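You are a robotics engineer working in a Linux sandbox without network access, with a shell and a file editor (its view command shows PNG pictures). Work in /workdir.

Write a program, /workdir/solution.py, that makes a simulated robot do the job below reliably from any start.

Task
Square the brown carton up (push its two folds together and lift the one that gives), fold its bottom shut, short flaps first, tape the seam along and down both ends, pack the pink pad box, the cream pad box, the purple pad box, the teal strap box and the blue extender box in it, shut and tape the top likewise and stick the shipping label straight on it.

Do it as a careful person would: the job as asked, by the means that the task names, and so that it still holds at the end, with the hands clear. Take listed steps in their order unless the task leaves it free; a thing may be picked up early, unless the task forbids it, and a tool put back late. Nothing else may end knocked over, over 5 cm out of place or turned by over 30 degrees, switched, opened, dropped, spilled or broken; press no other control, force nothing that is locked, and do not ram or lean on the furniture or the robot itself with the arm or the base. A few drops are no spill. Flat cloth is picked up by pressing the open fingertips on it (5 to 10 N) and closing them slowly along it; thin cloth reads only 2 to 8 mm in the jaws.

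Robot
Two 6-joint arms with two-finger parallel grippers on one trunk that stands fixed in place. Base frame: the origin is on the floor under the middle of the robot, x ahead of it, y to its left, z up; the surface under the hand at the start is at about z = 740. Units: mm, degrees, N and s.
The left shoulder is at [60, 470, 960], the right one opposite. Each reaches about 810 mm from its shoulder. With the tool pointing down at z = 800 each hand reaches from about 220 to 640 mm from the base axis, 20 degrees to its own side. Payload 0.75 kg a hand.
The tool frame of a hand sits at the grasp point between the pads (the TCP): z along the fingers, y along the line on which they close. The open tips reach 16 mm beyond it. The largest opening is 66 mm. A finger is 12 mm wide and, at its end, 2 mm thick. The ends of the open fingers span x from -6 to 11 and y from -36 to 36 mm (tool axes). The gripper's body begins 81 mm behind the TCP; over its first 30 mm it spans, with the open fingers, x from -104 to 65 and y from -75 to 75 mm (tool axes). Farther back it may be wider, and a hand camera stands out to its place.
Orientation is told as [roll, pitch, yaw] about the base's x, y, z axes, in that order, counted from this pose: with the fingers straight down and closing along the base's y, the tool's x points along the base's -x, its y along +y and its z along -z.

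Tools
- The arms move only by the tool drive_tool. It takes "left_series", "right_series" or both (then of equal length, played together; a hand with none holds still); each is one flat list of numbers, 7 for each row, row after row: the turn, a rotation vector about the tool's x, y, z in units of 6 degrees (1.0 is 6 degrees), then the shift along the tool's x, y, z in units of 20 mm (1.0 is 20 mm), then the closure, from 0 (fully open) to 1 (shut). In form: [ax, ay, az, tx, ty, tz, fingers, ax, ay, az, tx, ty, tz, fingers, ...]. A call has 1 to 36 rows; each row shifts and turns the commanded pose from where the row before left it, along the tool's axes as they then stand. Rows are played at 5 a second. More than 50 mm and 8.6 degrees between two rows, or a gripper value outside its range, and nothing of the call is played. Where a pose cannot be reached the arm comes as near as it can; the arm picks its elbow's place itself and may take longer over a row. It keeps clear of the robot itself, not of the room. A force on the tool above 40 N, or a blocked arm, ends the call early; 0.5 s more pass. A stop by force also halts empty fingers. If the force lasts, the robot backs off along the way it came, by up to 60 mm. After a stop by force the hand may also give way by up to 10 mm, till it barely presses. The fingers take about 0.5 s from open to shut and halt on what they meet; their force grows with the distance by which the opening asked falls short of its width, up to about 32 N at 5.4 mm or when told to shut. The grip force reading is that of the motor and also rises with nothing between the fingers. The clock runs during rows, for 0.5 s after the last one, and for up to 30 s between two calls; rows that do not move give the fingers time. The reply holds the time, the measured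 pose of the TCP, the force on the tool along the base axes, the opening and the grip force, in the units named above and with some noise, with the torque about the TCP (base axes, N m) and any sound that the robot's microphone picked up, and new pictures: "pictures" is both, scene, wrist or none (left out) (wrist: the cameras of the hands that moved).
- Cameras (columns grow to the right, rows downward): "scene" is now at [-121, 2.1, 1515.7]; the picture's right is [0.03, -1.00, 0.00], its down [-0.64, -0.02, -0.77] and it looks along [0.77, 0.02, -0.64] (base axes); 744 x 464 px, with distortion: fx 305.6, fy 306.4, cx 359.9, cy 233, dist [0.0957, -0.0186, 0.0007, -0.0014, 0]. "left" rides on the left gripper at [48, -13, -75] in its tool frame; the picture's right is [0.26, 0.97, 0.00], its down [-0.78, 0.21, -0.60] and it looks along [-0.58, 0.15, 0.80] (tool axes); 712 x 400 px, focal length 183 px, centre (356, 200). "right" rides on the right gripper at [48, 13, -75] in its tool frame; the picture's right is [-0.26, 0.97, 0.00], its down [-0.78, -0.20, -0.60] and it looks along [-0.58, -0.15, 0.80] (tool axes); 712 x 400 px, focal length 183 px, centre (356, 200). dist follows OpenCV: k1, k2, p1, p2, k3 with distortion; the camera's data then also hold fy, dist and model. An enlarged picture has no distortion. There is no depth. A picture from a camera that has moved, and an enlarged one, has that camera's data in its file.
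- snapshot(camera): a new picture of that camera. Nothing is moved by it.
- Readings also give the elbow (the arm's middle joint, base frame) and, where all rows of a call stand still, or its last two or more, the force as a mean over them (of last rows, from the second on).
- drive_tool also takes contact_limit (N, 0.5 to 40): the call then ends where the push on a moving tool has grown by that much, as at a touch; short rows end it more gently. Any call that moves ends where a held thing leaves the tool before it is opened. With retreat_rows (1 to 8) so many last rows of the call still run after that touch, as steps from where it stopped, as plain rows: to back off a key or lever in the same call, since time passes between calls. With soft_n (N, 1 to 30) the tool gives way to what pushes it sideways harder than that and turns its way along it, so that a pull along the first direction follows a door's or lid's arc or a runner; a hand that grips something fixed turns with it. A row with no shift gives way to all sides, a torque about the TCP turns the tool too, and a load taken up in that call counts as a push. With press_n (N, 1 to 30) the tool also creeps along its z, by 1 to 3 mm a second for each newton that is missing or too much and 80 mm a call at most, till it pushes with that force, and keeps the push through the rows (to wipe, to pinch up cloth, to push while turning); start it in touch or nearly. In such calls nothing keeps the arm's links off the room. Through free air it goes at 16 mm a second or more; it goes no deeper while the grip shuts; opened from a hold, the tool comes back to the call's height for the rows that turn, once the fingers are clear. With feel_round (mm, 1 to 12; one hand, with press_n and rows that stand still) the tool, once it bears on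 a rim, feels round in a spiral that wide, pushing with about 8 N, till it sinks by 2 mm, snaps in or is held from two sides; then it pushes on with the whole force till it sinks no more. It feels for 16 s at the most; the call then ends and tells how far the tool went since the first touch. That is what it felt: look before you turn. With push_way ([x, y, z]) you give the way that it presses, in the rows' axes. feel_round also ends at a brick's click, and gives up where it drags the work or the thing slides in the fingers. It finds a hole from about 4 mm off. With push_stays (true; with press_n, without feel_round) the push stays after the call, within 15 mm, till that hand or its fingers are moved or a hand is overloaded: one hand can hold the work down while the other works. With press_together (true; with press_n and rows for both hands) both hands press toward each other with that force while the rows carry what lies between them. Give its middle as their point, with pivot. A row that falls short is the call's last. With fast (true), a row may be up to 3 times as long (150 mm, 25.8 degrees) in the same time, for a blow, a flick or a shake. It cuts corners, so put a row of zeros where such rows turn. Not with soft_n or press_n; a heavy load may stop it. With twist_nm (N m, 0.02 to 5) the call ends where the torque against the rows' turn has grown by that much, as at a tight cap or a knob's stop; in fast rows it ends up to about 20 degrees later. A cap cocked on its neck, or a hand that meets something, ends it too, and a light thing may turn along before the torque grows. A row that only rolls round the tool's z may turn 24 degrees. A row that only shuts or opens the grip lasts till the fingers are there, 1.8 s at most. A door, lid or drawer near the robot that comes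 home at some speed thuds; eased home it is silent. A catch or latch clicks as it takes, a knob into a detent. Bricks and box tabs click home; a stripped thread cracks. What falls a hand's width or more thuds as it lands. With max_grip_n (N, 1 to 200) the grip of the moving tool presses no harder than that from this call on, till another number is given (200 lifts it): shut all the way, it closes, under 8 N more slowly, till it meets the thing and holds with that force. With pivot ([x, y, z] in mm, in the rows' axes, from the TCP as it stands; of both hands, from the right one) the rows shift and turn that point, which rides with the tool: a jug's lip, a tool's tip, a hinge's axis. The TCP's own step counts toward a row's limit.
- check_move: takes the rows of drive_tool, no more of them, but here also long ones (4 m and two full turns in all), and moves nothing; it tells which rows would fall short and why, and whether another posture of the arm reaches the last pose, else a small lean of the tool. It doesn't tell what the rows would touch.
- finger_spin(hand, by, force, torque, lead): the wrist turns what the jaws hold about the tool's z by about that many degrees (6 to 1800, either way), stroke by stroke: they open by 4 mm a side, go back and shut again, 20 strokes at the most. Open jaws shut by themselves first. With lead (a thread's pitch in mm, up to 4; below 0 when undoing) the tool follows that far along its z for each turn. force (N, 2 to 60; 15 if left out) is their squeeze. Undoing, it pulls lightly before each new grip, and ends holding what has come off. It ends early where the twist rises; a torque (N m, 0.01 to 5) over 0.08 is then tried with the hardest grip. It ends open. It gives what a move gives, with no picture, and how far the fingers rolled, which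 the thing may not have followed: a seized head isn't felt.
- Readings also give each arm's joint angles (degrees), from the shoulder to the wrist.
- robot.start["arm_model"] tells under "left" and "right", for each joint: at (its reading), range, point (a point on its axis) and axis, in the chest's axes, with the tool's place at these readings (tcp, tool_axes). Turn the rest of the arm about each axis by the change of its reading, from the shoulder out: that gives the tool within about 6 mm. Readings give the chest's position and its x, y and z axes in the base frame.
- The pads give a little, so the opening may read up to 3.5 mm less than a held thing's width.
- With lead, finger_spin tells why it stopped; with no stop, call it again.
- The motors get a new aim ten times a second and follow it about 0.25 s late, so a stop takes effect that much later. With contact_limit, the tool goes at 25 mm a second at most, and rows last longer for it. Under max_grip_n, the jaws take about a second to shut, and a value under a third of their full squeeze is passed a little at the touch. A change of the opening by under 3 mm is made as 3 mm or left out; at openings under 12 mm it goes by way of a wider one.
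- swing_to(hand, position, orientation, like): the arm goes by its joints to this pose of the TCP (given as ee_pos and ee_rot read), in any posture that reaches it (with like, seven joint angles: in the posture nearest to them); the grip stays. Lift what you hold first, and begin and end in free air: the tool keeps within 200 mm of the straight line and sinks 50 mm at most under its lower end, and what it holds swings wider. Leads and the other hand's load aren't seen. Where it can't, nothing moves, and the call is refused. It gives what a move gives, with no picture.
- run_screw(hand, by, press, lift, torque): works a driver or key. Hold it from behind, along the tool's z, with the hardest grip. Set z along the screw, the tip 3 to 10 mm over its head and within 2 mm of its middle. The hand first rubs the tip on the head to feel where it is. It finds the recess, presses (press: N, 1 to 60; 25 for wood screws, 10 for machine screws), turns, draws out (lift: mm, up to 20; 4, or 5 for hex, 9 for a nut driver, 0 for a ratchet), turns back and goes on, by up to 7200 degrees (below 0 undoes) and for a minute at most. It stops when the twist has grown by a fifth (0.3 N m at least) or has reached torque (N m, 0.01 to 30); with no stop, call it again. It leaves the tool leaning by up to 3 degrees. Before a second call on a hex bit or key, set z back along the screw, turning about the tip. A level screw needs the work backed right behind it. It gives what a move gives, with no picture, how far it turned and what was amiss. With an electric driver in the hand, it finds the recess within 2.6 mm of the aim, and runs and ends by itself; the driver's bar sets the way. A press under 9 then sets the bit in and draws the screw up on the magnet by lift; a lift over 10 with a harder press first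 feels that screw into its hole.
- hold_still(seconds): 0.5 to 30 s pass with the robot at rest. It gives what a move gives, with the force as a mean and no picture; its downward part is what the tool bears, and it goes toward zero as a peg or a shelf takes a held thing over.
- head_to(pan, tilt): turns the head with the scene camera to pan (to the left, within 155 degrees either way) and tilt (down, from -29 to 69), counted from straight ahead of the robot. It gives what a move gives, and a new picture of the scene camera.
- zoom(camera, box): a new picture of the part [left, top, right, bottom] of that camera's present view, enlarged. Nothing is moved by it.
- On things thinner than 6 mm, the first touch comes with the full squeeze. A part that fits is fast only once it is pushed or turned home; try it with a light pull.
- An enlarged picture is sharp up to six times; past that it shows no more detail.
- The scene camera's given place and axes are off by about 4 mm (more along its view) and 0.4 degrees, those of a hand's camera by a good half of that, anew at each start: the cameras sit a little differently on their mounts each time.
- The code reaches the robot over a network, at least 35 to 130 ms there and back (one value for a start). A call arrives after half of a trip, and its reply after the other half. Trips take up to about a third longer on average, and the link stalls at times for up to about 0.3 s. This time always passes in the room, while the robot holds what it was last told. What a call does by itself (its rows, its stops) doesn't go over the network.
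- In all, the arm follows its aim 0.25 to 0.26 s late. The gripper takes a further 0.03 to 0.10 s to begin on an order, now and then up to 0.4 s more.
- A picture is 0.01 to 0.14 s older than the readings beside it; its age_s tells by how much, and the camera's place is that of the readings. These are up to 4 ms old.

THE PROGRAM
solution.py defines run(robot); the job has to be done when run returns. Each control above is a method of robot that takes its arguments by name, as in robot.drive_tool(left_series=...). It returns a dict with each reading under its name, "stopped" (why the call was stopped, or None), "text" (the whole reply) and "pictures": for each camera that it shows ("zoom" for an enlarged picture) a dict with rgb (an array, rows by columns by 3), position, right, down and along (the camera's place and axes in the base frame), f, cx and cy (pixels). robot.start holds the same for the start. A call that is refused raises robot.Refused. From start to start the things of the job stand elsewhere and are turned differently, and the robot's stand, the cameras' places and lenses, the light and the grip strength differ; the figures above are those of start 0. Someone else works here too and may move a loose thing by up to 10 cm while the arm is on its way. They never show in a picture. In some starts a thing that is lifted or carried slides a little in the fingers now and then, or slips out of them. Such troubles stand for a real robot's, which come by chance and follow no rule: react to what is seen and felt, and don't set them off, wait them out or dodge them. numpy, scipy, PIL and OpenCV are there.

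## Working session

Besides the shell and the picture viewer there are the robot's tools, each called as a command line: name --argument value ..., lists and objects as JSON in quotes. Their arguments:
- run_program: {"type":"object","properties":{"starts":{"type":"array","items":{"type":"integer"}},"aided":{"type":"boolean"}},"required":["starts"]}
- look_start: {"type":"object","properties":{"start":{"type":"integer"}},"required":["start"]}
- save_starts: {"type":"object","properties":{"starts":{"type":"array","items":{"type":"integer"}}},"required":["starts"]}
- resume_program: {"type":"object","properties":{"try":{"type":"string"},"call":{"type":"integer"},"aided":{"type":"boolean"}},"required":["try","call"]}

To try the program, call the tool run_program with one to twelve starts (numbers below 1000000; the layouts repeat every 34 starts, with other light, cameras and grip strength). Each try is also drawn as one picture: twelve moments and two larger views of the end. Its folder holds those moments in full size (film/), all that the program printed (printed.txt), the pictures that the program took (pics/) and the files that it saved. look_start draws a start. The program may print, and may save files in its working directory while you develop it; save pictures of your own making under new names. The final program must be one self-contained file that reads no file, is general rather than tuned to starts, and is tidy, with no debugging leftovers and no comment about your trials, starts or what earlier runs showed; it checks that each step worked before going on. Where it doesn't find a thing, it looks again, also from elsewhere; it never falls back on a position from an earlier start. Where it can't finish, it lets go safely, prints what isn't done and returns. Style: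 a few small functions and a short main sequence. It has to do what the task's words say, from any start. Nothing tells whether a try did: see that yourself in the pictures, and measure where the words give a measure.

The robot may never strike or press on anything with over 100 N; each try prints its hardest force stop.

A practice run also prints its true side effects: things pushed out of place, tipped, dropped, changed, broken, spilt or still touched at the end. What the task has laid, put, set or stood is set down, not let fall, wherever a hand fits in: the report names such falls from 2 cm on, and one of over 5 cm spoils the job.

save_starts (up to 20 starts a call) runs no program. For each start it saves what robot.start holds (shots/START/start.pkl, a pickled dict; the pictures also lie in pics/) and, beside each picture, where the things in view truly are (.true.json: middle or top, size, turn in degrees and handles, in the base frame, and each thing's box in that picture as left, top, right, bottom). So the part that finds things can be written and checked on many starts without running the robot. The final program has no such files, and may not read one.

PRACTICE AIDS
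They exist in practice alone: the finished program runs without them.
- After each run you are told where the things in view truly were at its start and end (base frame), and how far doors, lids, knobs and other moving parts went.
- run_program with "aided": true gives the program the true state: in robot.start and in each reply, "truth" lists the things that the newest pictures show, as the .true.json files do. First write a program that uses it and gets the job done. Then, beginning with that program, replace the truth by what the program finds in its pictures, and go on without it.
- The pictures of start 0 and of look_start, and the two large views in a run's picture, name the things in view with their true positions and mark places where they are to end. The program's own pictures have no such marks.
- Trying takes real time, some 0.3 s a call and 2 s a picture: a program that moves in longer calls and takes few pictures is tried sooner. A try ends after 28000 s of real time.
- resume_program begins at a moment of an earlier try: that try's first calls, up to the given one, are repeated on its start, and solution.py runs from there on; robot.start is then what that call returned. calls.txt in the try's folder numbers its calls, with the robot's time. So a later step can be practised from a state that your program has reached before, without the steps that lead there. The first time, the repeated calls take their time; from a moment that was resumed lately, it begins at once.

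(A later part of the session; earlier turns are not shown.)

```bash
cd /workdir; cat dev/steps.py
```

```text
# ---------------------------------------------------------------- handling the carton

def still_there(rig, name):
    """Looks once more just before a thing is touched."""
    place = rig.places[name]
    if apart(place, find(rig, name, free=())) > 10:
        raise Failed(f"the {name} has been moved")


def look_closely(rig, arm, name, place, grasp, back, solids=None):
    """Brings a hand to so far behind its pose grasp(place), and finds the thing anew with its camera."""
    p, R = grasp(place)
    rig.enter({arm: [(p - back * R[:, 2], R, OPEN), (p, R)]})
    seen, quality = locate(rig.snap(arm.hand), name, place, 25, 8, solids)
    note("  seen", place, seen, thing(rig, name))
    if quality < SURE or apart(seen, place) > 25:
        raise Failed(f"the {name} has been moved")
    return seen


def tips(arm):
    return arm.pose[0] + 16 * arm.pose[1][:, 2]


def both(rig, *poses):
    """The ways of both arms through poses that are given as functions of the hand."""
    return {arm: [pose(hand) for pose in poses] for hand, arm in rig.arms.items()}


def slide_flat_carton(rig):
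    """Slides the flat carton under the fingertips to where both hands get at its folds."""
    on = lambda place, up: lambda hand: on_flat(hand, place, up)
    flat = find(rig, "flat carton")
    goal = squaring_place(rig, flat)
    for _ in range(3):
        if apart(flat, goal) < 9:
            break
        rig.enter(both(rig, on(flat, 40), on(goal, 0)))
        still_there(rig, "flat carton")
        rig.move(both(rig, *(on(place, -5) for place in np.linspace(flat, goal, 6))), step=10)
        rig.show("  slid " + state(rig))
        rig.settle(rig.left, rig.right, within=3, ways=vec(1, 1, 0, 0, 0, 0))
        rig.show("  slid " + state(rig))
        rig.left.trim = rig.right.trim = np.zeros(6)
        rig.move(both(rig, on(goal, -5), on(goal, 50)), step=15)
        park(rig, *HANDS)
        flat = find(rig, "flat carton")
    return flat


def part_folds(rig, flat):
    """Feels for the table at both folds, pushes these together and lifts the right one. Returns where the carton then lies."""
    left, right, along = rig.left, rig.right, frame(flat)[1][:, 0]
    up, lag = ((2, 23), (0, 23), (3.5, 20), (-1.5, 27), (2, 28))[rig.attempt]
    beside = at_fold(flat, 2, -16)
    still_there(rig, "flat carton")
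    rig.move({left: [behind_fold(flat, 2, 0, 10)], right: [raised(beside, 5)]}, step=5)
    rig.settle(left, right, tries=2)
    rig.press_in(lambda depth: {left: behind_fold(flat, 2, 0, -depth)}, range(-2, 9, 2), 5)
    rig.press_in(lambda depth: {right: raised(beside, -depth)}, range(4, 15, 2), 4)
    up += right.pose[0][2] - beside[0][2]
    rig.show(f"  stands {up:.1f}")
    lifted = lambda angle, press: raised(at_fold(flat, angle, press), up)
    rig.go(right, lifted(2, -16))
    press = rig.press_in(lambda depth: {right: lifted(2, depth)}, range(0, 58, 3), lag)
    shift = (tips(right) - frame(flat)[0]) @ along - 203
    rig.show(f"squeezed {press} {shift:.1f} " + state(rig))
    flat = flat + shift * along
    way = [lifted(angle, np.interp(angle, [8, 25, 40], [press + shift, 4, 0])) for angle in (*range(3, 10), *np.arange(10, 51, 2.5))]
    rig.play({right: way})
    with suppress(Failed):
        if find_opened(rig, flat)[1] > 25:
            return flat
    rig.play({right: [at_fold(flat, angle, 0) for angle in range(48, 3, -4)]})
    raise Failed("the carton has not opened")


def raise_walls(rig, flat, angle, slide):
    """Lifts the right fold from this angle on, and leans the walls over till their creases keep them upright."""
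    left, right, along = rig.left, rig.right, frame(flat)[1][:, 0]
    rig.enter({left: [behind_fold(flat, angle, 0, 50), behind_fold(flat, angle), behind_fold(flat, 90, slide)],
               right: [raised(at_fold(flat, angle, -16), 50), *(at_fold(flat, a, 0, slide * (a > 50)) for a in (angle, 90, 135))]})
    rig.move({left: [behind_fold(flat, angle, 0, 22)], right: [raised(at_fold(flat, angle, -16), 16)]}, step=20)
    rig.settle(left, right)
    if angle < 8:
        pushed = part_folds(rig, flat)
        flat, slide = pushed, slide + (flat - pushed) @ along
    else:
        rig.move({left: [behind_fold(flat, angle, 0, 2)], right: [at_fold(flat, angle, -16)]}, step=5)
        rig.go(right, *(at_fold(flat, a, np.interp(a, [25, 40], [8, 0])) for a in np.linspace(angle, max(angle, 50), 12)), step=6)
    angles = np.linspace(max(angle, 50), 90, 24)
    shares = np.interp(angles, [50, 76], [0, 1])
    rig.play({left: [behind_fold(flat, a, slide * s + 4 * min(1, 5 * s), min(12, 120 * s)) for a, s in zip(angles, shares)],
              right: [at_fold(flat, a, 0, slide * s) for a, s in zip([*angles, 92, 94], [*shares, 1, 1])]})
    rig.show(f"  upright {state(rig)}")
    press = rig.press_in(lambda depth: {right: at_fold(flat, 95, depth, slide)}, range(2, 15, 2), 8)
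    rig.shift(left, 120 * Z - 60 * along)
    rig.leave(left)
    rig.play({right: [at_fold(flat, a, press, slide) for a in range(98, 138, 3)]})
    rig.show(f"  over {state(rig)}", right)
    rig.call("hold_still", seconds=8)
    rig.play({right: [at_fold(flat, a, np.interp(a, [80, 92, 98], [-9, 0, press]), slide) for a in range(137, 79, -3)]})
    rig.shift(right, 50 * Z + 50 * along)


def square_up(rig):
    """Raises the walls, from wherever they are, unless they stand square."""
    def look():
        park(rig, *HANDS)
        rig.places["carton"], angle = find_opened(rig, rig.places.get("carton", rig.places["flat carton"]))
        return rig.places["carton"], angle

    place, angle = look()
    if angle < 8:
        rig.places["flat carton"] = place
        raise_walls(rig, slide_flat_carton(rig), 2, SLIDE)
    elif abs(angle - 90) > 7:
        raise_walls(rig, place + turn(Z, place[2]) @ X * 85 * (1 - cos(angle)), min(angle, 88), SLIDE * (angle < 50) / 2)
    if abs(look()[1] - 90) > 7:
        raise Failed("the carton does not stay square")


def true_up(rig, place):
    """Shifts the clasping hands past each other till the carton, which stands on its open flaps, has no skew."""
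    shape = lambda v: placed([solid + np.outer(solid[:, 1], X) * sin(v[3]) for solid in carton(FLAP, FLAP)], *v[:3])
    for _ in range(4):
        target = Target(rig.zoom(np.vstack(shape([*place, 0]))), "card")
        (*place, skew), match = fit([target], shape, [*place, 0], [10, 10, 5, 5], (25, 15, 8, 4))
        note(f"  skew {vec(*place, skew)} {match} {state(rig)}")
        if abs(skew) < 1.2:
            break
        across = turn(Z, place[2]) @ Y * LONG * sin(np.clip(skew, -6, 6))
        rig.move({arm: [(arm.goal[0] + across * side, arm.goal[1])] for arm, side in ((rig.left, 1), (rig.right, -1))}, step=3)


def tumble(rig, before, after, end, heights, touch):
    """Clasps the carton by its end walls, rolls it away from the robot and sets it down at the place end.

    heights are those of its walls' middle before and after; touch is where it is held, from that middle.
    """
    rolled = recognise(rig, (before, after), (rig.places["carton"] + end) / 2, 110 + apart(rig.places["carton"], end) / 2) == after
    start = find(rig, after if rolled else before, rig.places["carton"])
    if rolled and apart(start, end) < 25:
        return

    def held(share, lift, gap):
        angle = 90 if rolled else 90 * share
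        height = heights[0] * cos(angle) + heights[1] * sin(angle) + lift
        middle, R = frame(start + (end - start) * min(1, 2 * share), TABLE + height)
        return {arm: clasp(arm.hand, middle + R @ turn(X, -angle) @ touch, R, 90 - angle, gap) for arm in rig.arms.values()}

    each = lambda *rows: {arm: [row[arm] for row in rows] for arm in rig.arms.values()}
    rig.enter(each(held(0, 0, 25), *(held(share, 25, -8) for share in np.linspace(0, 1, 5)), held(1, 0, 8)))
    still_there(rig, after if rolled else before)
    rig.settle(rig.left, rig.right, within=3)
    gap = -rig.press_in(lambda depth: held(0, 0, -depth), range(0, 17, 2), 15)
    steps = [(0, 8), (0, 16), *((share, 25) for share in np.linspace(0, 1, 25)), *((1, lift) for lift in (15, 10, 6, 3, 0, -2))]
    rig.play(each(*(held(*step, gap) for step in steps)))
    rig.show(f"  down {state(rig)}")
    if "bottom open" in after:
        true_up(rig, end)
    back = lambda arm, by, up: (arm.goal[0] - own_end(arm.hand, frame(end)[1]) @ X * (by - gap) + up * Z, arm.goal[1])
    rig.move({arm: [back(arm, 8, 0), back(arm, 20, 35)] for arm in rig.arms.values()}, step=5)
    park(rig, *HANDS)
    rig.places["carton"] = find(rig, after, end, 60)


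def turn_bottom_up(rig):
    tumble(rig, "lying carton", "carton with its bottom open", bottom_up_place(rig), (WIDE, DEEP + FLAP), 55 * Z)


# ---------------------------------------------------------------- folding and taping

def pinch_long_flaps(rig, rim, R):
    """Folds in the short flaps, then takes the long ones low down, which keeps the short ones under, and starts them."""
    short = lambda angle: lambda hand: short_flap(hand, rim, R, angle)
    long = lambda angle, up, *closure: lambda hand: long_flap(hand, rim, R, angle, 40, up, *closure)
    rig.play(both(rig, *map(short, range(-20, 106, 8))))
    rig.call("hold_still", seconds=5)
    note("  short " + state(rig))
    rig.move(both(rig, short(30), lambda hand: raised(short(30)(hand), 70), long(0, 110, OPEN), long(0, 50)), step=20)
    rig.move(both(rig, long(0, 50, opening(16)), long(0, 0)), step=8)
    rig.settle(rig.left, rig.right, within=2.5)
    rig.play(both(rig, *[long(0, 0, SHUT)] * 3, *(long(angle, 0) for angle in range(0, 51, 5))))
    rig.call("hold_still", seconds=2)
    note("  rolled " + state(rig))


def leave_long_flap(rig, arm, rim, R):
    rig.go(arm, long_flap(arm.hand, rim, R, 24, 40, 0))
    rig.grip(arm, opening(24))
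    rig.go(arm, long_flap(arm.hand, rim, R, 22, 35, 45), step=10)
    rig.go(arm, long_flap(arm.hand, rim, R, 22, -35, 80), step=15)


def find_rim(rig, side, state, *args, **options):
    """The middle of the carton's rim and its axes, with this side up and its flaps in this state."""
    place = rig.places["carton"] = find(rig, f"carton with its {side} {state}", rig.places["carton"], *args, **options)
    return frame(place, TABLE + UNDER[side] + 2 * DEEP)


def fold_flaps(rig, side):
    """Folds the short flaps in, then the long ones, and leaves the left hand on these."""
    left, right = rig.left, rig.right
    rim, R = find_rim(rig, side, "open")
    ways = {arm: [*(short_flap(arm.hand, rim, R, a) for a in (-25, 105)),
                  *(long_flap(arm.hand, rim, R, a, 40, up) for a, up in ((0, 110), (0, 0), (50, 0)))] for arm in (left, right)}
    ways[right] += [far_flap(rim, R, 0), far_flap(rim, R, 90)]
    rig.enter(ways)
    still_there(rig, f"carton with its {side} open")
    pinch_long_flaps(rig, rim, R)
    leave_long_flap(rig, right, rim, R)
    rig.go(right, raised(right.goal, 45), raised(far_flap(rim, R, 5), 60), far_flap(rim, R, 5), step=20)
    note("  behind " + state(rig))
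    rig.go(right, *(far_flap(rim, R, angle) for angle in range(12, 91, 6)), far_flap(rim, R, 90, 18), step=7)
    note("  far " + state(rig))
    leave_long_flap(rig, left, rim, R)
    rim, R = find_rim(rig, side, "ajar", 50, 16, free=())
    rig.swing(left, *near_flap(rim, R, 10, -35)[:2], (False, True))
    rig.grip(left, OPEN)
    rig.go(left, near_flap(rim, R, 10), step=15)
    note("  round " + state(rig))
    rig.go(left, *(near_flap(rim, R, angle) for angle in range(18, 91, 6)), step=7)
    rig.bear(left, HOLD)
    rig.shift(right, 60 * Z)
    park(rig, "right")


def hold_shut(rig, side):
    """Leaves the left hand holding all four flaps down; those that have been folded before need only a push."""
    state = recognise(rig, [f"carton with its {side} {state}" for state in ("open", "loose", "shut")], rig.places["carton"]).split()[-1]
    if state == "open":
        return fold_flaps(rig, side)
    pose = near_flap(*find_rim(rig, side, state), 90)
    rig.enter({rig.left: [raised(pose, 75), pose]})
    rig.go(rig.left, pose, step=6)
    rig.bear(rig.left, HOLD)


def held_gun(arm, grip):
    """The pose of the gun in this hand."""
    p, R = arm.pose
    return p - R @ grip[1].T @ grip[0], R @ grip[1].T


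def measure_grip(rig, grip):
    """How the gun truly sits in the right hand."""
    def slipped(v):
        return grip[0] + v[:3], spin(v[3:]) @ grip[1]

    shape = lambda v: moved(whole_gun(), *held_gun(rig.right, slipped(v)))
    target = Target(rig.zoom(np.vstack(shape(np.zeros(6))), margin=0.2), "tape")
    for pivot in (0, 15, -15, 30, 45):
        values, (match,) = fit([target], shape, vec(0, 0, 0, 0, pivot, 0), [4, 1.5, 1.5, 1.5, 8, 2], (45, 30, 15, 8, 4))
        note(f"  grip {values} {match:.2f}", gunlog(rig, grip=slipped(values)))
        if match > 0.4 and 12 < rig.right.width < 30:
            return slipped(values)
    raise Failed("the tape gun is not in the hand")


def take_gun(rig):
    """Picks up the tape gun by its handle. Returns how it sits in the hand."""
    right = rig.right
    place = look_closely(rig, right, "tape gun", find(rig, "tape gun", free=("right",)), on_gun, 170)
    pose = on_gun(place)
    rig.go(right, (*raised(pose, 70), opening(46)), raised(pose, 40), step=15)
    rig.settle(right)
    rig.go(right, pose, step=8)
    rig.settle(right)
    note("  at gun", gunlog(rig))
    rig.take(right, on_gun(place, GUN_HUNG))
    rig.gun_home = place if rig.gun_home is None else rig.gun_home
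    rig.go(right, raised(pose, 40), step=5)
    rig.go(right, raised(pose, 260), step=15)
    return measure_grip(rig, GUN_GRIP)


def roll_gun(rig, rim, R, grip, stops, step, until):
    """Takes the roller through these stops, steering it back onto the seam at each. Returns the one at which the sound until is heard."""
    right = rig.right
    for at in stops:
        heard = []
        try:
            heard = rig.go(right, gun_on(rim + 2 * R[:, 1], R, *at, grip), step=step)
        except Failed:
            if right.width < 12:
                raise
        astray = right.miss.reshape(2, 3) @ R * [[0, 1, 0], [1, 0, 1]]
        right.trim = np.clip(right.trim + 0.7 * (astray @ R.T).ravel(), -15, 15)
        note(f"  roll {vec(*at).round()}", gunlog(rig, rim, R, grip))
        if until in heard:
            return at
    return None


def follow(rig, side):
    """The rim of the carton whose flaps are held shut, from what the hands leave in sight of their edges."""
    height = UNDER[side] + 2 * DEEP
    lid = lambda place: placed(cuboid(2 * LONG, 2 * WIDE, 1, height), *place)
    target = Target(rig.zoom(lid(rig.places["carton"])[0], margin=0.25), "card")
    place, (match,) = fit([target], lid, rig.places["carton"], [10, 10, 4], (45, 25, 12, 6, 4))
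    note(f"  follow {place} {match:.2f}", thing(rig, "inside top"))
    if match > 0.2:
        rig.places["carton"] = place
    return frame(rig.places["carton"], TABLE + height)


def hold_beyond_seam(rig, rim, R):
    """Moves the left hand out of the gun's way, and lets it bear on the carton again."""
    left, pose = rig.left, beyond_seam(rim, R)
    rig.bear(left, 0)
    rig.shift(left, 50 * Z)
    rig.swing(left, *raised(pose, 50)[:2], (False, True))
    rig.go(left, raised(pose, 8), step=15)
    rig.go(left, pose, step=4)
    with suppress(Failed):
        rig.bear(left, HOLD)
    rig.show("  bears " + state(rig), left)


def run_tape(rig, side, grip):
    """Rolls the tape up the right end, along the seam and down the left end, and cuts it there."""
    def roll(*stops, step=5, until=None):
        return roll_gun(rig, rim, R, grip, stops, step, until)

    def settle(within):
        with suppress(Failed):
            rig.settle(rig.right, within=within)

    rim, R = follow(rig, side)
    roll((LONG + 28, -30, 16), step=15)
    settle(1.5)
    taken = roll(*((LONG - depth, -30, 16) for depth in range(12, 50, 6)), step=3, until="rip")
    if not taken:
        roll((LONG + 28, -30, 16))
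        raise Failed("the tape does not take")
    roll((taken[0] - 3, -18, 16), (taken[0] - 3, -6, 16), step=3)
    roll((LONG - 4, -4, 15), (LONG + 5, 6, 14), (LONG - 4, 22, 12))
    rim, R = follow(rig, side)
    roll((105, 18, 12), (103, 9, 12), (101, 3, 12), (98, -2, 12), (75, -2, 12), (50, -2, 12))
    hold_beyond_seam(rig, rim, R)
    rim, R = follow(rig, side)
    roll(*((x, -2, 12) for x in range(20, -116, -27)), (-LONG - 12, -2, 25), (-LONG - 28, -4, 46))
    settle(3)
    roll(*((11 - LONG, height, 46) for height in (-4, -18, -32)), (-LONG, -38, 36), (-LONG, -38, 26), step=3, until="snap")
    roll((-LONG - 40, -30, 36), (-LONG - 40, 70, 30), (LONG + 45, 110, 20), step=15)


def taped(view, rim, R, xs, zs):
    """Whether the seam is of a warmer colour than the card beside it at all these places."""
    warm = lambda *ys: view.sample(tints(view.colour)[1], view.project(rim + block(xs, ys, zs) @ R.T))
    note("  warm", view.camera, np.round([warm(-7, 7).min(), warm(-7, 7).max(), np.median(warm(-50, 50))], 2).astype(str))
    return warm(-7, 7).min() > np.median(warm(-50, 50)) + 0.25


def check_tape(rig, side):
    """Looks at the seam from above, and at each end from the hand on that side."""
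    rim, R = find_rim(rig, side, "shut")
    whole = taped(rig.zoom(rim + block((-LONG, LONG), (-55, 55), (0,)) @ R.T), rim, R, range(-110, 111, 20), (3.5,))
    for arm, end in (rig.left, -1), (rig.right, 1):
        wall, eye = rim + R @ vec(end * LONG, 0, -25), rim + R @ vec(end * (LONG + 100), -20, 100)
        rig.swing(arm, eye, aim(wall - eye, -end * R[:, 1]), (False, True))
        rig.grip(arm, OPEN)
        whole &= taped(rig.snap(arm.hand), rim, R, (end * LONG,), (-10, -22, -32))
        park(rig, arm.hand)
    if not whole:
        raise Failed("the tape does not stick all along")


def put_gun(rig, place):
    """Lays the tape gun down at this place."""
    right, pose = rig.right, on_gun(place, GUN_HUNG)
    rig.enter({right: [raised(pose, 220), pose]})
    pose = on_gun(place, measure_grip(rig, GUN_HUNG))
    rig.go(right, raised(pose, 25), step=15)
    rig.settle(right)
    rig.go(right, raised(pose, -3), step=5)
    note("  down", gunlog(rig), thing(rig, "tape gun"))
    rig.release(right, 46)
    rig.shift(right, 70 * Z)
    park(rig, "right")
    find(rig, "tape gun", place, 60, free=("right",))


def tape_seam(rig, side):
    """Takes the gun and tapes the seam that the left hand holds shut."""
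    rim, R = follow(rig, side)
    grip = take_gun(rig)
    rig.enter({rig.right: stroke(rim, R, grip)})
    run_tape(rig, side, measure_grip(rig, grip))


def close(rig, side):
    """Folds and tapes one side. Until the top is done, the gun is laid where it is out of the way."""
    hold_shut(rig, side)
    rig.show("held " + state(rig)); ck("held_" + side)
    attempt(rig, tape_seam, side, hands=("right",), tries=3)
    rig.bear(rig.left, 0)
    park(rig, "left")
    put_gun(rig, rig.gun_home if side == "top" else vec(480, min(rig.gun_home[1], -560), 5))
    check_tape(rig, side)


def lay_on_side(rig):
    tumble(rig, "carton with its bottom shut", "lying taped carton", upright_place(rig), (DEEP + FLAP, WIDE), vec(0, -50, 15))


def stand_upright(rig):
    tumble(rig, "lying taped carton", "carton with its top open", upright_place(rig), (WIDE, DEEP + 3.5), vec(0, -34, 55))


# ---------------------------------------------------------------- packing

def check_held(arm, name):
    if abs(arm.width - GOODS[name][1]) > 6:
        raise Failed(f"the {name} box is not in the hand")


def take_box(rig, arm, name, place, lean):
    """Takes a box by its long sides, after a last look from the hand."""
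    foot = foot_at(rig, place)
    grasp = lambda place: on_box(name, place, foot, lean)
    pose = grasp(look_closely(rig, arm, name, place, grasp, 105, cuboid(*GOODS[name], foot)))
    for up in (35, 21):
        rig.go(arm, raised(pose, up), step=12)
        rig.settle(arm)
    rig.go(arm, raised(pose, 6), step=4)
    rig.show("  astride", arm)
    if arm.miss[2] < -6:
        raise Failed(f"a finger has landed on the {name} box")
    rig.go(arm, pose, step=4)
    rig.settle(arm, within=2.5, tries=1)
    rig.show("  at box", arm)
    rig.take(arm, pose, 14)
    check_held(arm, name)
    rig.go(arm, raised(pose, 60), step=10)
    rig.leave(arm)
    check_held(arm, name)


def put_box(rig, arm, name, above, high):
    """Takes the held box down through the poses above(height), from high up, and lets it go."""
    rig.enter({arm: [above(high), above(0)]})
    rig.settle(arm)
    check_held(arm, name)
    rig.go(arm, *(above(up) for up in (80, 15) if up < high), step=12)
    rig.settle(arm, within=2.5, tries=1)
    rig.go(arm, above(0), step=4)
    rig.show(f"  put {thing(rig, name)} {state(rig)}", arm)
    check_held(arm, name)
    rig.release(arm, GOODS[name][1] + 9)
    rig.go(arm, *(above(up) for up in (20, 80, high) if up <= high), step=12)


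def pack(rig, name):
    """Puts a box in the carton with the right hand; the left one first brings it within its reach."""
    find(rig, name)
    place, lean, margin = grasp_choice(rig, "right", name, [20])
    if margin < 5:
        place, lean, _ = grasp_choice(rig, "left", name, [20, 30, 10, 40])
        spot = relay_place(rig, name, lean)
        take_box(rig, rig.left, name, place, lean)
        put_box(rig, rig.left, name, lambda up: on_box(name, spot, foot_at(rig, spot) + up, lean), 80)
        park(rig, "left")
        place = find(rig, name, spot, 40, 16)
    take_box(rig, rig.right, name, place, 20)
    carton_place = find(rig, "carton with its top open", rig.places["carton"], free=())
    rig.places["carton"] = carton_place
    put_box(rig, rig.right, name, lambda up: in_slot(name, carton_place, up), 215)
    del rig.places[name]
    note("  packed", thing(rig, name), state(rig))
    park(rig, "right")


# ---------------------------------------------------------------- labelling

def hanging_label(arm, values):
    """The label in this hand: how it is shifted and turned between the fingers, and how far it droops."""
    along, across, twist, droop = values
    stiff = block((-38, 38), (0, 0.5), (-38, 0))
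    limp = block((-38, 38), (0, 0.5), (0, 76)) @ turn(X, droop).T
    p, R = arm.pose
    return moved([stiff, limp], p + R @ vec(across, 0, 35 + along), R @ turn(Y, twist))


def take_label(rig):
    """Pinches the label's free end and draws it off the feeder."""
    right, place = rig.right, find(rig, "label")
    tilt = label_tilt(rig)
    at = lambda along, up, gap: on_label(place, TABLE + LABEL_LEVEL, along, up, tilt, gap)
    rig.enter({right: [at(-70, 25, 36), at(-43, -6, 36)]})
    still_there(rig, "label")
    rig.go(right, at(-68, -6, 36), step=10)
    rig.settle(right)
    rig.go(right, at(-43, -6, 36), step=4)
    rig.settle(right, within=2.5, tries=1)
    rig.grip(right, SHUT)
    rig.go(right, at(-50, 30, 0), at(-65, 90, 0), step=5)
    note("  label", tilt, thing(rig, "label"))


def lay_label(rig, rim, R):
    """Lays the held label lengthwise on the near flap, far end first, and slips the fingers off it."""
    right, spot = rig.right, rig.places["carton"] + R @ vec(0, -42, 180)
    at = lambda along, up, gap=0: on_label(spot, rim[2] + 3.5, along, up, 25, gap)
    rig.enter({right: [at(-15, 90), at(-38, 0), at(-100, 0)]})
    rig.settle(right)
    expected = vec(0, 0, 0, 15)
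    target = Target(rig.zoom(np.vstack(hanging_label(right, expected)), margin=0.5), "white")
    values, (match,) = fit([target], lambda v: hanging_label(right, v), expected, [6, 5, 6, 5], (45, 25, 12, 6, 4))
    note(f"  hanging {values} {match:.2f}", thing(rig, "shipping"))
    if match < 0.45:
        raise Failed("the label is not in the hand")
    slip = turn(Y, -values[2])
    held = lambda p, axes, closure: (p + axes @ (35 * Z - slip @ vec(values[1], 0, 35 + values[0])), axes @ slip, closure)
    rig.go(right, held(*at(-15, 75)))
    rig.settle(right)
    rig.go(right, held(*at(-15, 55)), held(*at(-29, 30)), held(*at(-38, 5)), step=4)
    rig.grip(right, opening(10))
    rig.go(right, held(*at(-85, 5, 10)), step=3)
    rig.go(right, held(*at(-110, 60, 10)), step=10)
    park(rig, "right")


def stick_label(rig):
    rim, R = find_rim(rig, "top", "shut")
    take_label(rig)
    lay_label(rig, rim, R)


def press_label(rig):
    """Presses the label down from end to end, and checks that it sits straight."""
    _, R = find_rim(rig, "top", "shut")
    place = find(rig, "stuck label", rig.places["carton"] + R @ vec(0, -42, 0), 60, 24)
    dabs = [on_top(place, along, up) for along in (0, -24, -48, 24, 48) for up in (12, -3, -7, -7, 12)]
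    rig.enter({rig.right: [raised(dabs[0], 20), *dabs]})
    rig.settle(rig.right)
    rig.go(rig.right, *dabs, step=7)
    rig.show(f"  pressed {thing(rig, 'shipping')} {state(rig)}", rig.right)
    park(rig, "right")
    find_rim(rig, "top", "shut")
    skew = find(rig, "stuck label", place, 40, 16)[2] - rig.places["carton"][2]
    note("  skew", skew)
    if abs(skew) > 6:
        print(f"The label sits {abs(skew):.0f} degrees askew.")


# ---------------------------------------------------------------- the job

def let_go(rig, hands=HANDS):
    """Takes the hands away, after setting down what they hold where they took it."""
    for arm in map(rig.arms.get, hands):
        arm.load = 0
        for _ in range(6):
            with suppress(Failed):
                if arm.source is not None and arm.width > 10:
                    rig.enter({arm: [raised(arm.source, 60), arm.source]})
                    rig.go(arm, arm.source, step=6)
                break
        for back in (15, 10):
            with suppress(Failed):
                rig.release(arm, min(66, arm.width + 10))
                rig.go(arm, raised((arm.pose[0] - back * arm.pose[1][:, 2], arm.pose[1]), 20), step=10)
    for hand in hands * 2:
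        with suppress(Failed):
            park(rig, hand)


def attempt(rig, step, *args, hands=HANDS, tries=5):
    """Does a step; where it fails, lets go and begins it again."""
    for rig.attempt in range(tries):
        try:
            return step(rig, *args)
        except Failed as failure:
            print(f"{step.__name__}: {failure}")
            note("FAILED", step.__name__, failure, state(rig)); rig.show("  where"); rig.snap("scene")
            let_go(rig, hands)
    raise Failed(f"{step.__name__} did not work")


JOB = [(calibrate,), (survey,), (square_up,), (turn_bottom_up,), (close, "bottom"), (lay_on_side,), (stand_upright,),
       *((pack, name) for name in GOODS), (close, "top"), (stick_label,), (press_label,)]


def run(robot):
    rig = Rig(robot)
    for done, step in enumerate(JOB):
        try:
            attempt(rig, *step)
        except Failed as failure:
            print(f"Stopped, as {failure}. Not done:", ", ".join(" ".join([step.__name__, *args]) for step, *args in JOB[done:]))
            return
```

```bash
cd /workdir; cat dev/core.py
```

```text
"""Erect a carton, tape its bottom, pack it, tape its top and label it.

Lengths are in mm, angles in degrees. A pose is (position, rotation matrix) in the base frame.
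"""
from contextlib import suppress

import cv2
import numpy as np
from scipy.spatial.transform import Rotation

HANDS = ("left", "right")
X, Y, Z = np.eye(3)
TABLE, FREE_AIR = 740.0, 1090.0
DOWN = np.diag([-1.0, 1.0, -1.0])
SHOULDER = {"left": np.array([60.0, 470.0, 960.0]), "right": np.array([60.0, -470.0, 960.0])}
MIRROR = {"left": np.array([-1, 1, 1, -1, 1, -1]), "right": np.ones(6)}
JOINT_RANGE = np.array([[-175, -104, 2, -175, -105, -175], [175, 70, 178, 175, 126, 175]])
STIFFNESS = np.array([160, 210, 250, 70, 70, 10])  # of the joints, N m per radian
OPEN, SHUT = 0.0, 1.0


class Failed(Exception):
    """A step of the job could not be done."""


class Refused(Failed):
    """The robot would not make a move."""


# ---------------------------------------------------------------- geometry

def vec(*values):
    return np.array(values, float)


def norm(v):
    return float(np.linalg.norm(v))


def unit(v):
    return np.asarray(v, float) / norm(v)


def sin(deg):
    return np.sin(np.radians(deg))


def cos(deg):
    return np.cos(np.radians(deg))


def wrap(deg, period=360):
    return (deg + period / 2) % period - period / 2


def heading(v):
    return float(np.degrees(np.arctan2(v[1], v[0])))


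def spin(rotvec):
    return cv2.Rodrigues(np.radians(np.asarray(rotvec, float)))[0]


def turn(axis, deg):
    return spin(unit(axis) * deg)


def rotvec(R):
    return Rotation.from_matrix(R).as_rotvec(degrees=True)


def opening(mm):
    return 1 - mm / 66


def aim(z, y):
    """Tool axes with the fingers along z, closing as nearly as possible along y."""
    z = unit(z)
    y = unit(y - np.dot(y, z) * z)
    return np.column_stack([np.cross(y, z), y, z])


def between(a, b, share):
    return a[0] + (b[0] - a[0]) * share, a[1] @ spin(rotvec(a[1].T @ b[1]) * share)


def forward(hand, q):
    R = turn(Z, q[0]) @ turn(Y, q[1])
    elbow = SHOULDER[hand] + R @ vec(60, 0, 300)
    R = R @ turn(Y, q[2])
    wrist = elbow + 300 * R[:, 2]
    R = R @ turn(Z, q[3]) @ turn(Y, q[4]) @ turn(Z, q[5])
    return wrist + 200 * R[:, 2], R


def inverse(hand, p, R, flipped=False, reach=605.9):
    """Joint angles for a pose; where the wrist would be beyond reach, those of the stretched arm."""
    w = p - 200 * R[:, 2] - SHOULDER[hand]
    upper, fore = np.hypot(60, 300), 300.0
    d = min(norm(w), reach)
    lean = np.degrees(np.arctan2(np.hypot(w[0], w[1]), w[2]))
    shoulder = lean - np.degrees(np.arccos((upper**2 + d**2 - fore**2) / (2 * upper * d)) + np.arctan2(60, 300))
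    forearm = lean + np.degrees(np.arccos((fore**2 + d**2 - upper**2) / (2 * fore * d)))
    M = (turn(Z, heading(w)) @ turn(Y, forearm)).T @ R
    roll, pitch, twist = heading(M[:, 2]), np.degrees(np.arccos(np.clip(M[2, 2], -1, 1))), heading([-M[2, 0], M[2, 1]])
    if flipped:
        roll, pitch, twist = wrap(roll + 180), -pitch, wrap(twist + 180)
    return vec(heading(w), shoulder, forearm - shoulder, roll, pitch, twist)


def shifted(hand, q, by):
    """The change of the first three joints that shifts the tool by so much."""
    return np.linalg.solve(np.column_stack([forward(hand, q + d)[0] - forward(hand, q)[0] for d in np.eye(6)[:3]]), by)


def next_joints(hand, p, R, last):
    """Joint angles for a pose close to the last ones. Where a straight wrist would make the forearm spin, the tool stays a little turned."""
    q = min((inverse(hand, p, R, flipped, 602) for flipped in (False, True)), key=lambda q: abs(wrap(q[3] - last[3])))
    q = last + wrap(q - last)
    excess = q[3] - np.clip(q[3], last[3] - 3 * abs(q[4]), last[3] + 3 * abs(q[4]))
    if excess and q[2] > 40:
        q[3:] = q[3] - excess, q[4] * cos(excess), q[5] + excess
        q[:3] += shifted(hand, q, p - forward(hand, q)[0])
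    return q


def slack(hand, p, R, flipped=False):
    """Degrees left to the nearest joint limit, to the stretched elbow or to the straight wrist."""
    q = inverse(hand, p, R, flipped)
    return min((q - JOINT_RANGE[0]).min(), (JOINT_RANGE[1] - q).min(), q[2] - 20, abs(q[4]) - 5)


def ease(hand, way, flipped):
    """The least slack along straight lines through some poses."""
    poses = [between(a, b, k / 6) for a, b in zip(way, way[1:]) for k in range(6)] + [way[-1][:2]]
    jump = np.abs(np.diff([inverse(hand, *pose, flipped) for pose in poses], axis=0)).max(initial=0)
    return min(slack(hand, *pose, flipped) for pose in poses) - max(0, jump - 60)


def comfort(hand, poses):
    """The least slack over some poses, in the posture that suits them best."""
    return max(min(slack(hand, *pose[:2], flipped) for pose in poses) for flipped in (False, True))


def rising(hand, pose, flipped):
    """Poses from this one up into the free air: straight up if the arm can do that, else with the wrist held still."""
    path = [(pose[0] + up * Z, pose[1]) for up in np.arange(0, max(1, FREE_AIR + 35 - pose[0][2]), 35)]
    if ease(hand, [path[0], path[-1]], flipped) > 8:
        return path
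    q, path = inverse(hand, *pose[:2], flipped), path[:1]
    while path[-1][0][2] < FREE_AIR and len(path) < 16:
        p = path[-1][0]
        out = (p - SHOULDER[hand]) * vec(1, 1, 0)
        drift = np.clip(35 - norm(out) / 10, -16, 16) * np.interp(p[2], [900, 1100], [0.25, 1])
        step = shifted(hand, q, 32 * Z + drift * unit(out))
        q[:3] += step / max(1, np.abs(step).max() / 7)
        path.append(forward(hand, q))
    return path


# ---------------------------------------------------------------- the robot

class Arm:
    """One arm: its calibration, its last reading and the pose that it is told to hold."""

    def __init__(self, hand):
        self.hand = hand
        self.errors = np.zeros(15)  # joint zeros, place of the base, turn and shift of the camera
        self.closure, self.sense, self.source = OPEN, np.zeros(6), None

    def update(self, reply):
        get = lambda name: np.array(reply[f"{self.hand}_{name}"], float)
        self.read = get("ee_pos"), Rotation.from_euler("xyz", get("ee_rot"), degrees=True).as_matrix() @ DOWN
        self.joints = np.delete(get("joint angles"), 2) * MIRROR[self.hand]
        self.force, self.width = get("force"), float(get("gripper_width"))
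        self.flipped = self.joints[4] < 0

    def corrected(self, read, joints, errors):
        (p0, R0), (p1, R1) = forward(self.hand, joints), forward(self.hand, joints + errors[:6])
        return read[0] + p1 - p0 + errors[6:9], R1 @ R0.T @ read[1]

    @property
    def pose(self):
        return self.corrected(self.read, self.joints, self.errors)

    def rest(self):
        """Takes the measured pose as the commanded one, as the robot does after a stop."""
        self.told, self.goal, self.aimed, self.trim, self.load = self.read, self.pose, self.joints, np.zeros(6), 0

    @property
    def miss(self):
        """The shift and the turn that would take the tool to its goal."""
        return np.r_[self.goal[0] - self.pose[0], rotvec(self.goal[1] @ self.pose[1].T)]

    def order(self, p, R, near):
        """What to ask for, against zero errors, sag and friction, so that the tool truly gets to (p, R) in a posture near that one."""
        q = next_joints(self.hand, p + self.trim[:3] - self.errors[6:9], spin(self.trim[3:]) @ R, near + self.errors[:6]) - self.errors[:6]
        q = np.clip(q, *(JOINT_RANGE + [[2, 2, 14, 2, 1.5, 2], [-2] * 6]))
        heights = np.array([at[2] + vec(-100, 16) * axes[2, 2] for at, axes in (forward(self.hand, q + d) for d in np.eye(7, 6))])
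        to_mass, to_tips = (heights[6] - heights[:6]).T / np.radians(1000)
        q += np.degrees(self.load * to_tips / STIFFNESS)
        self.sense = np.clip(self.sense + (q - self.aimed) / 0.15, -1, 1)
        self.goal, self.aimed = (p, R), q
        sag = vec(0, 3, 0, 3.3, 3.3, 0) * to_mass + vec(0, -0.2, 0.5, 0, 0, 0)
        friction = vec(0.2, 0.35 + 1.25 * abs(to_mass[1]), 0.45, 0.18, 0.2, 0.2)
        return forward(self.hand, q - sag + friction * self.sense)


class Rig:
    """Moves the arms to true poses in the base frame and takes calibrated pictures."""

    def __init__(self, robot):
        self.robot = robot
        self.arms = {hand: Arm(hand) for hand in HANDS}
        self.left, self.right = self.arms.values()
        self.scene_errors = np.zeros(6)
        self.white, self.places, self.attempt = {}, {}, 0
        self.scene = self.edge = self.gun_home = None
        for arm in self.arms.values():
            arm.update(robot.start)
            arm.rest()

    def call(self, name, **args):
        try:
            reply = getattr(self.robot, name)(**args)
        except self.robot.Refused as refusal:
            raise Refused(str(refusal)) from None
        if "left_ee_pos" in reply:
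            for arm in self.arms.values():
                arm.update(reply)
        return reply

    def drive(self, arms, name, **args):
        """Makes a call that moves these arms, and fails if they did not get through it. Returns the sounds heard."""
        try:
            reply = self.call(name, **args)
            if reply["stopped"] or "out of reach" in reply["text"]:
                raise Failed(f"a move was cut short: {reply['stopped'] or 'out of reach'}")
        except Failed:
            for arm in arms:
                arm.rest()
            raise
        return [word for line in reply["text"].splitlines() if line.startswith("heard:") for word in line.replace(",", " ").split()[1:]]

    def swing(self, arm, p, R, flips=(False,)):
        """Takes the arm by its joints to a pose, in the nearest of these postures, arching over the lower of the two ends."""
        start = arm.joints
        end = min((inverse(arm.hand, p, R, flipped) for flipped in flips), key=lambda q: norm(q - start))
        legs = int(np.abs(end - start).max() // (65 if start[4] * end[4] > 0 else 35)) + 1
        shares, done, floor = np.linspace(0, 1, legs + 1)[1:].tolist(), 0.0, min(arm.pose[0][2], p[2])
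        arm.trim = np.zeros(6)
        while shares:
            q = start + (end - start) * shares[0]
            while shares[0] < 1 and forward(arm.hand, q)[0][2] < floor and q[1] > JOINT_RANGE[0, 1] + 10:
                q[1] -= 3
            arm.told = arm.order(*forward(arm.hand, q), q - arm.errors[:6])
            like = np.insert(q * MIRROR[arm.hand], 2, 0)
            angles = Rotation.from_matrix(arm.told[1] @ DOWN).as_euler("xyz", degrees=True)
            try:
                self.drive([arm], "swing_to", hand=arm.hand, position=arm.told[0].tolist(), orientation=angles.tolist(), like=like.tolist())
                done = shares.pop(0)
            except Refused:
                if (shares[0] - done) * legs < 0.2:
                    raise
                shares.insert(0, (done + shares[0]) / 2)

    def play(self, paths, **options):
        """Plays one pose a row for each arm in paths. Returns the sounds heard."""
        count, heard = max(map(len, paths.values())), []
        for first in range(0, count, 36):
            series = {}
            for arm, path in paths.items():
                rows = series[f"{arm.hand}_series"] = []
                for i in range(first, min(count, first + 36)):
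                    p, R, *closure = path[min(i, len(path) - 1)]
                    arm.closure = closure[0] if closure else arm.closure
                    p, R = arm.order(p, R, arm.aimed)
                    shift, twist = arm.told[1].T @ (p - arm.told[0]), rotvec(arm.told[1].T @ R)
                    shift, twist = shift / max(1, norm(shift) / 49.5), twist / max(1, norm(twist) / 8.5)
                    arm.told = arm.told[0] + arm.told[1] @ shift, arm.told[1] @ spin(twist)
                    rows += [*(twist / 6).tolist(), *(shift / 20).tolist(), float(arm.closure)]
            heard += self.drive(paths, "drive_tool", **series, **options)
        return heard

    def move(self, ways, step=40, **options):
        """Takes each arm along straight lines through its list of poses, all in time with each other."""
        paths = {arm: [arm.goal] for arm in ways}
        for leg in range(max(map(len, ways.values()))):
            ends = {arm: way[min(leg, len(way) - 1)] for arm, way in ways.items()}
            starts = {arm: path[-1] for arm, path in paths.items()}
            rows = max(max(norm(ends[a][0] - starts[a][0]) / step, norm(rotvec(starts[a][1].T @ ends[a][1])) / 7.5) for a in ways)
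            rows = max(1, int(np.ceil(rows)))
            for arm, end in ends.items():
                paths[arm] += [(*between(starts[arm], end, (i + 1) / rows), *end[2:]) for i in range(rows)]
        return self.play({arm: path[1:] for arm, path in paths.items()}, **options)

    def go(self, arm, *way, **options):
        return self.move({arm: way}, **options)

    def shift(self, arm, by, **options):
        return self.go(arm, (arm.goal[0] + by, arm.goal[1]), **options)

    def leave(self, *arms):
        """Lifts the arms into the free air."""
        paths = {arm: rising(arm.hand, arm.goal, arm.flipped)[1:] for arm in arms if arm.goal[0][2] < FREE_AIR}
        if paths:
            self.play(paths)

    def enter(self, ways):
        """Brings each arm from above to the first of its poses, in the posture that suits them all."""
        self.leave(*ways)
        paths = {}
        for arm, way in ways.items():
            flipped = ease(arm.hand, way, True) > ease(arm.hand, way, False)
            paths[arm] = [(*pose, *way[0][2:]) for pose in rising(arm.hand, way[0], flipped)[::-1]]
            self.swing(arm, *paths[arm][0][:2], [flipped])
        return self.play(paths)

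    def settle(self, *arms, within=1.5, tries=3, ways=1):
        """Trims the command till the soft joints have truly brought each tool to its goal, in these ways of the six."""
        for _ in range(tries):
            off = [arm for arm in arms if norm(arm.miss * ways) > within]
            if not off:
                break
            for arm in off:
                arm.trim = np.clip(arm.trim + 0.8 * arm.miss * ways, -20, 20)
            self.play({arm: [arm.goal] * 2 for arm in off})

    def press_in(self, poses, depths, lag):
        """Takes arms through poses(depth), depth by depth, till they trail by lag in all or meet a firm push. Returns that depth."""
        for depth in depths:
            self.move({arm: [pose] for arm, pose in poses(depth).items()}, step=5)
            ways = {arm: unit(pose[0] - arm.goal[0]) for arm, pose in poses(depth + 1).items()}
            note(f"   press {depth}", [(round(arm.miss[:3] @ way), round(norm(arm.force))) for arm, way in ways.items()])
            if sum(arm.miss[:3] @ way for arm, way in ways.items()) > lag or max(norm(arm.force) for arm in ways) > 31:
                break
        return depth

    def bear(self, arm, load):
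        """Presses the fingertips straight down with so many newtons, by bending each soft joint as far as that takes."""
        for arm.load in np.linspace(arm.load, load, 3)[1:]:
            self.play({arm: [arm.goal] * 2})

    def grip(self, arm, closure, **options):
        self.play({arm: [(*arm.goal, closure)] * 3}, **options)
        return arm.width

    def take(self, arm, source, force=200):
        """Grips a thing that can be set down again at the pose source."""
        arm.source = source
        self.grip(arm, SHUT, max_grip_n=force)

    def release(self, arm, width):
        arm.source = None
        self.grip(arm, opening(width), max_grip_n=200)

    def look_ahead(self):
        self.scene = View(self, "scene", self.call("head_to", pan=0, tilt=45)["pictures"]["scene"])

    def snap(self, camera):
        return View(self, camera, self.call("snapshot", camera=camera)["pictures"][camera])

    def zoom(self, points, view=None, margin=0.12):
        """An enlarged picture of the part of a camera's view that holds these points."""
        view = view or self.scene
        pixels, size = view.project(points), np.array(view.rgb.shape[1::-1])
        middle, span = (pixels.max(0) + pixels.min(0)) / 2, np.ptp(pixels, axis=0)
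        half = size / 2 * np.clip((span / size).max() * (1 + 2 * margin), 1 / 6, 0.9)
        middle = np.clip(middle, half, size - half)
        box = [int(round(c)) for c in (*(middle - half), *(middle + half))]
        return View(self, view.camera, self.call("zoom", camera=view.camera, box=box)["pictures"]["zoom"])


# ---------------------------------------------------------------- pictures

class View:
    """A picture, with its colours balanced and its camera put where it truly is."""

    def __init__(self, rig, camera, picture):
        self.camera, self.rgb = camera, picture["rgb"]
        self.focal = vec(picture["f"], picture.get("fy", picture["f"]))
        self.centre = vec(picture["cx"], picture["cy"]) - 0.5
        self.dist = np.array(picture.get("dist", np.zeros(5)), float)
        axes = np.column_stack([picture["right"], picture["down"], picture["along"]])
        self.given = np.array(picture["position"], float), Rotation.from_matrix(axes).as_matrix()
        self.arm = rig.arms.get(camera)
        if self.arm:
            self.read, self.joints = self.arm.read, self.arm.joints
        self.place(self.arm.errors if self.arm else rig.scene_errors)
        if camera not in rig.white:
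            rig.white[camera] = white_of(self.rgb)
        self.colour = cv2.GaussianBlur(self.rgb.astype(np.float32), (0, 0), 0.8) / rig.white[camera]

    def place(self, errors):
        p, R = self.given
        if self.arm:
            self.tool = self.arm.corrected(self.read, self.joints, errors)
            carry = self.tool[1] @ self.read[1].T
            p, R = self.tool[0] + carry @ (p - self.read[0]), carry @ R
        self.eye, self.axes = p + R @ errors[-3:], R @ spin(errors[-6:-3])

    def project(self, points):
        local = (np.reshape(points, (-1, 3)) - self.eye) @ self.axes
        xy = local[:, :2] / np.maximum(local[:, 2:], 1.0)
        r2 = np.minimum((xy**2).sum(1, keepdims=True), 3.0)
        return self.centre + self.focal * xy * (1 + self.dist[0] * r2 + self.dist[1] * r2**2)

    def onto(self, pixels, z):
        """The points at height z that these pixels show."""
        xy = seen = (np.reshape(pixels, (-1, 2)) - self.centre) / self.focal
        for _ in range(6):
            r2 = (xy**2).sum(1, keepdims=True)
            xy = seen / (1 + self.dist[0] * r2 + self.dist[1] * r2**2)
        rays = np.c_[xy, np.ones(len(xy))] @ self.axes.T
        return self.eye + rays * (z - self.eye[2]) / np.minimum(rays[:, 2:], -1e-3)

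    def sample(self, image, pixels):
        """Values of an image at these pixels; not a number outside it."""
        maps = np.reshape(pixels, (-1, np.shape(pixels)[-2], 2)).astype(np.float32)
        values = cv2.remap(image, maps[..., 0], maps[..., 1], cv2.INTER_LINEAR, borderValue=(np.nan,) * 3)
        return values.reshape(np.shape(pixels)[:-1] + image.shape[2:])


def white_of(rgb):
    """The camera's colour cast, from the grey room that fills most of a wide picture."""
    pixels = cv2.blur(rgb.astype(np.float32), (5, 5)).reshape(-1, 3) + 1
    pixels = pixels[(pixels.mean(1) > np.percentile(pixels.mean(1), 50)) & (pixels.max(1) < 250)]
    tint = np.log(pixels / pixels[:, 1:2])
    grey = np.median(tint, axis=0)
    for reach in (0.2, 0.1, 0.05):
        near = np.abs(tint - grey).max(1) < reach
        grey = np.median(tint[near], axis=0) if near.any() else grey
    return (np.exp(grey) * np.median(pixels[near, 1] if near.any() else pixels[:, 1])).astype(np.float32)


def tints(colour):
    """Brightness, red against blue, and green against both."""
    r, g, b = np.moveaxis(np.log(np.maximum(colour, 0) + 0.02), -1, 0)
    return colour.max(-1), r - b, g - (r + b) / 2
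```

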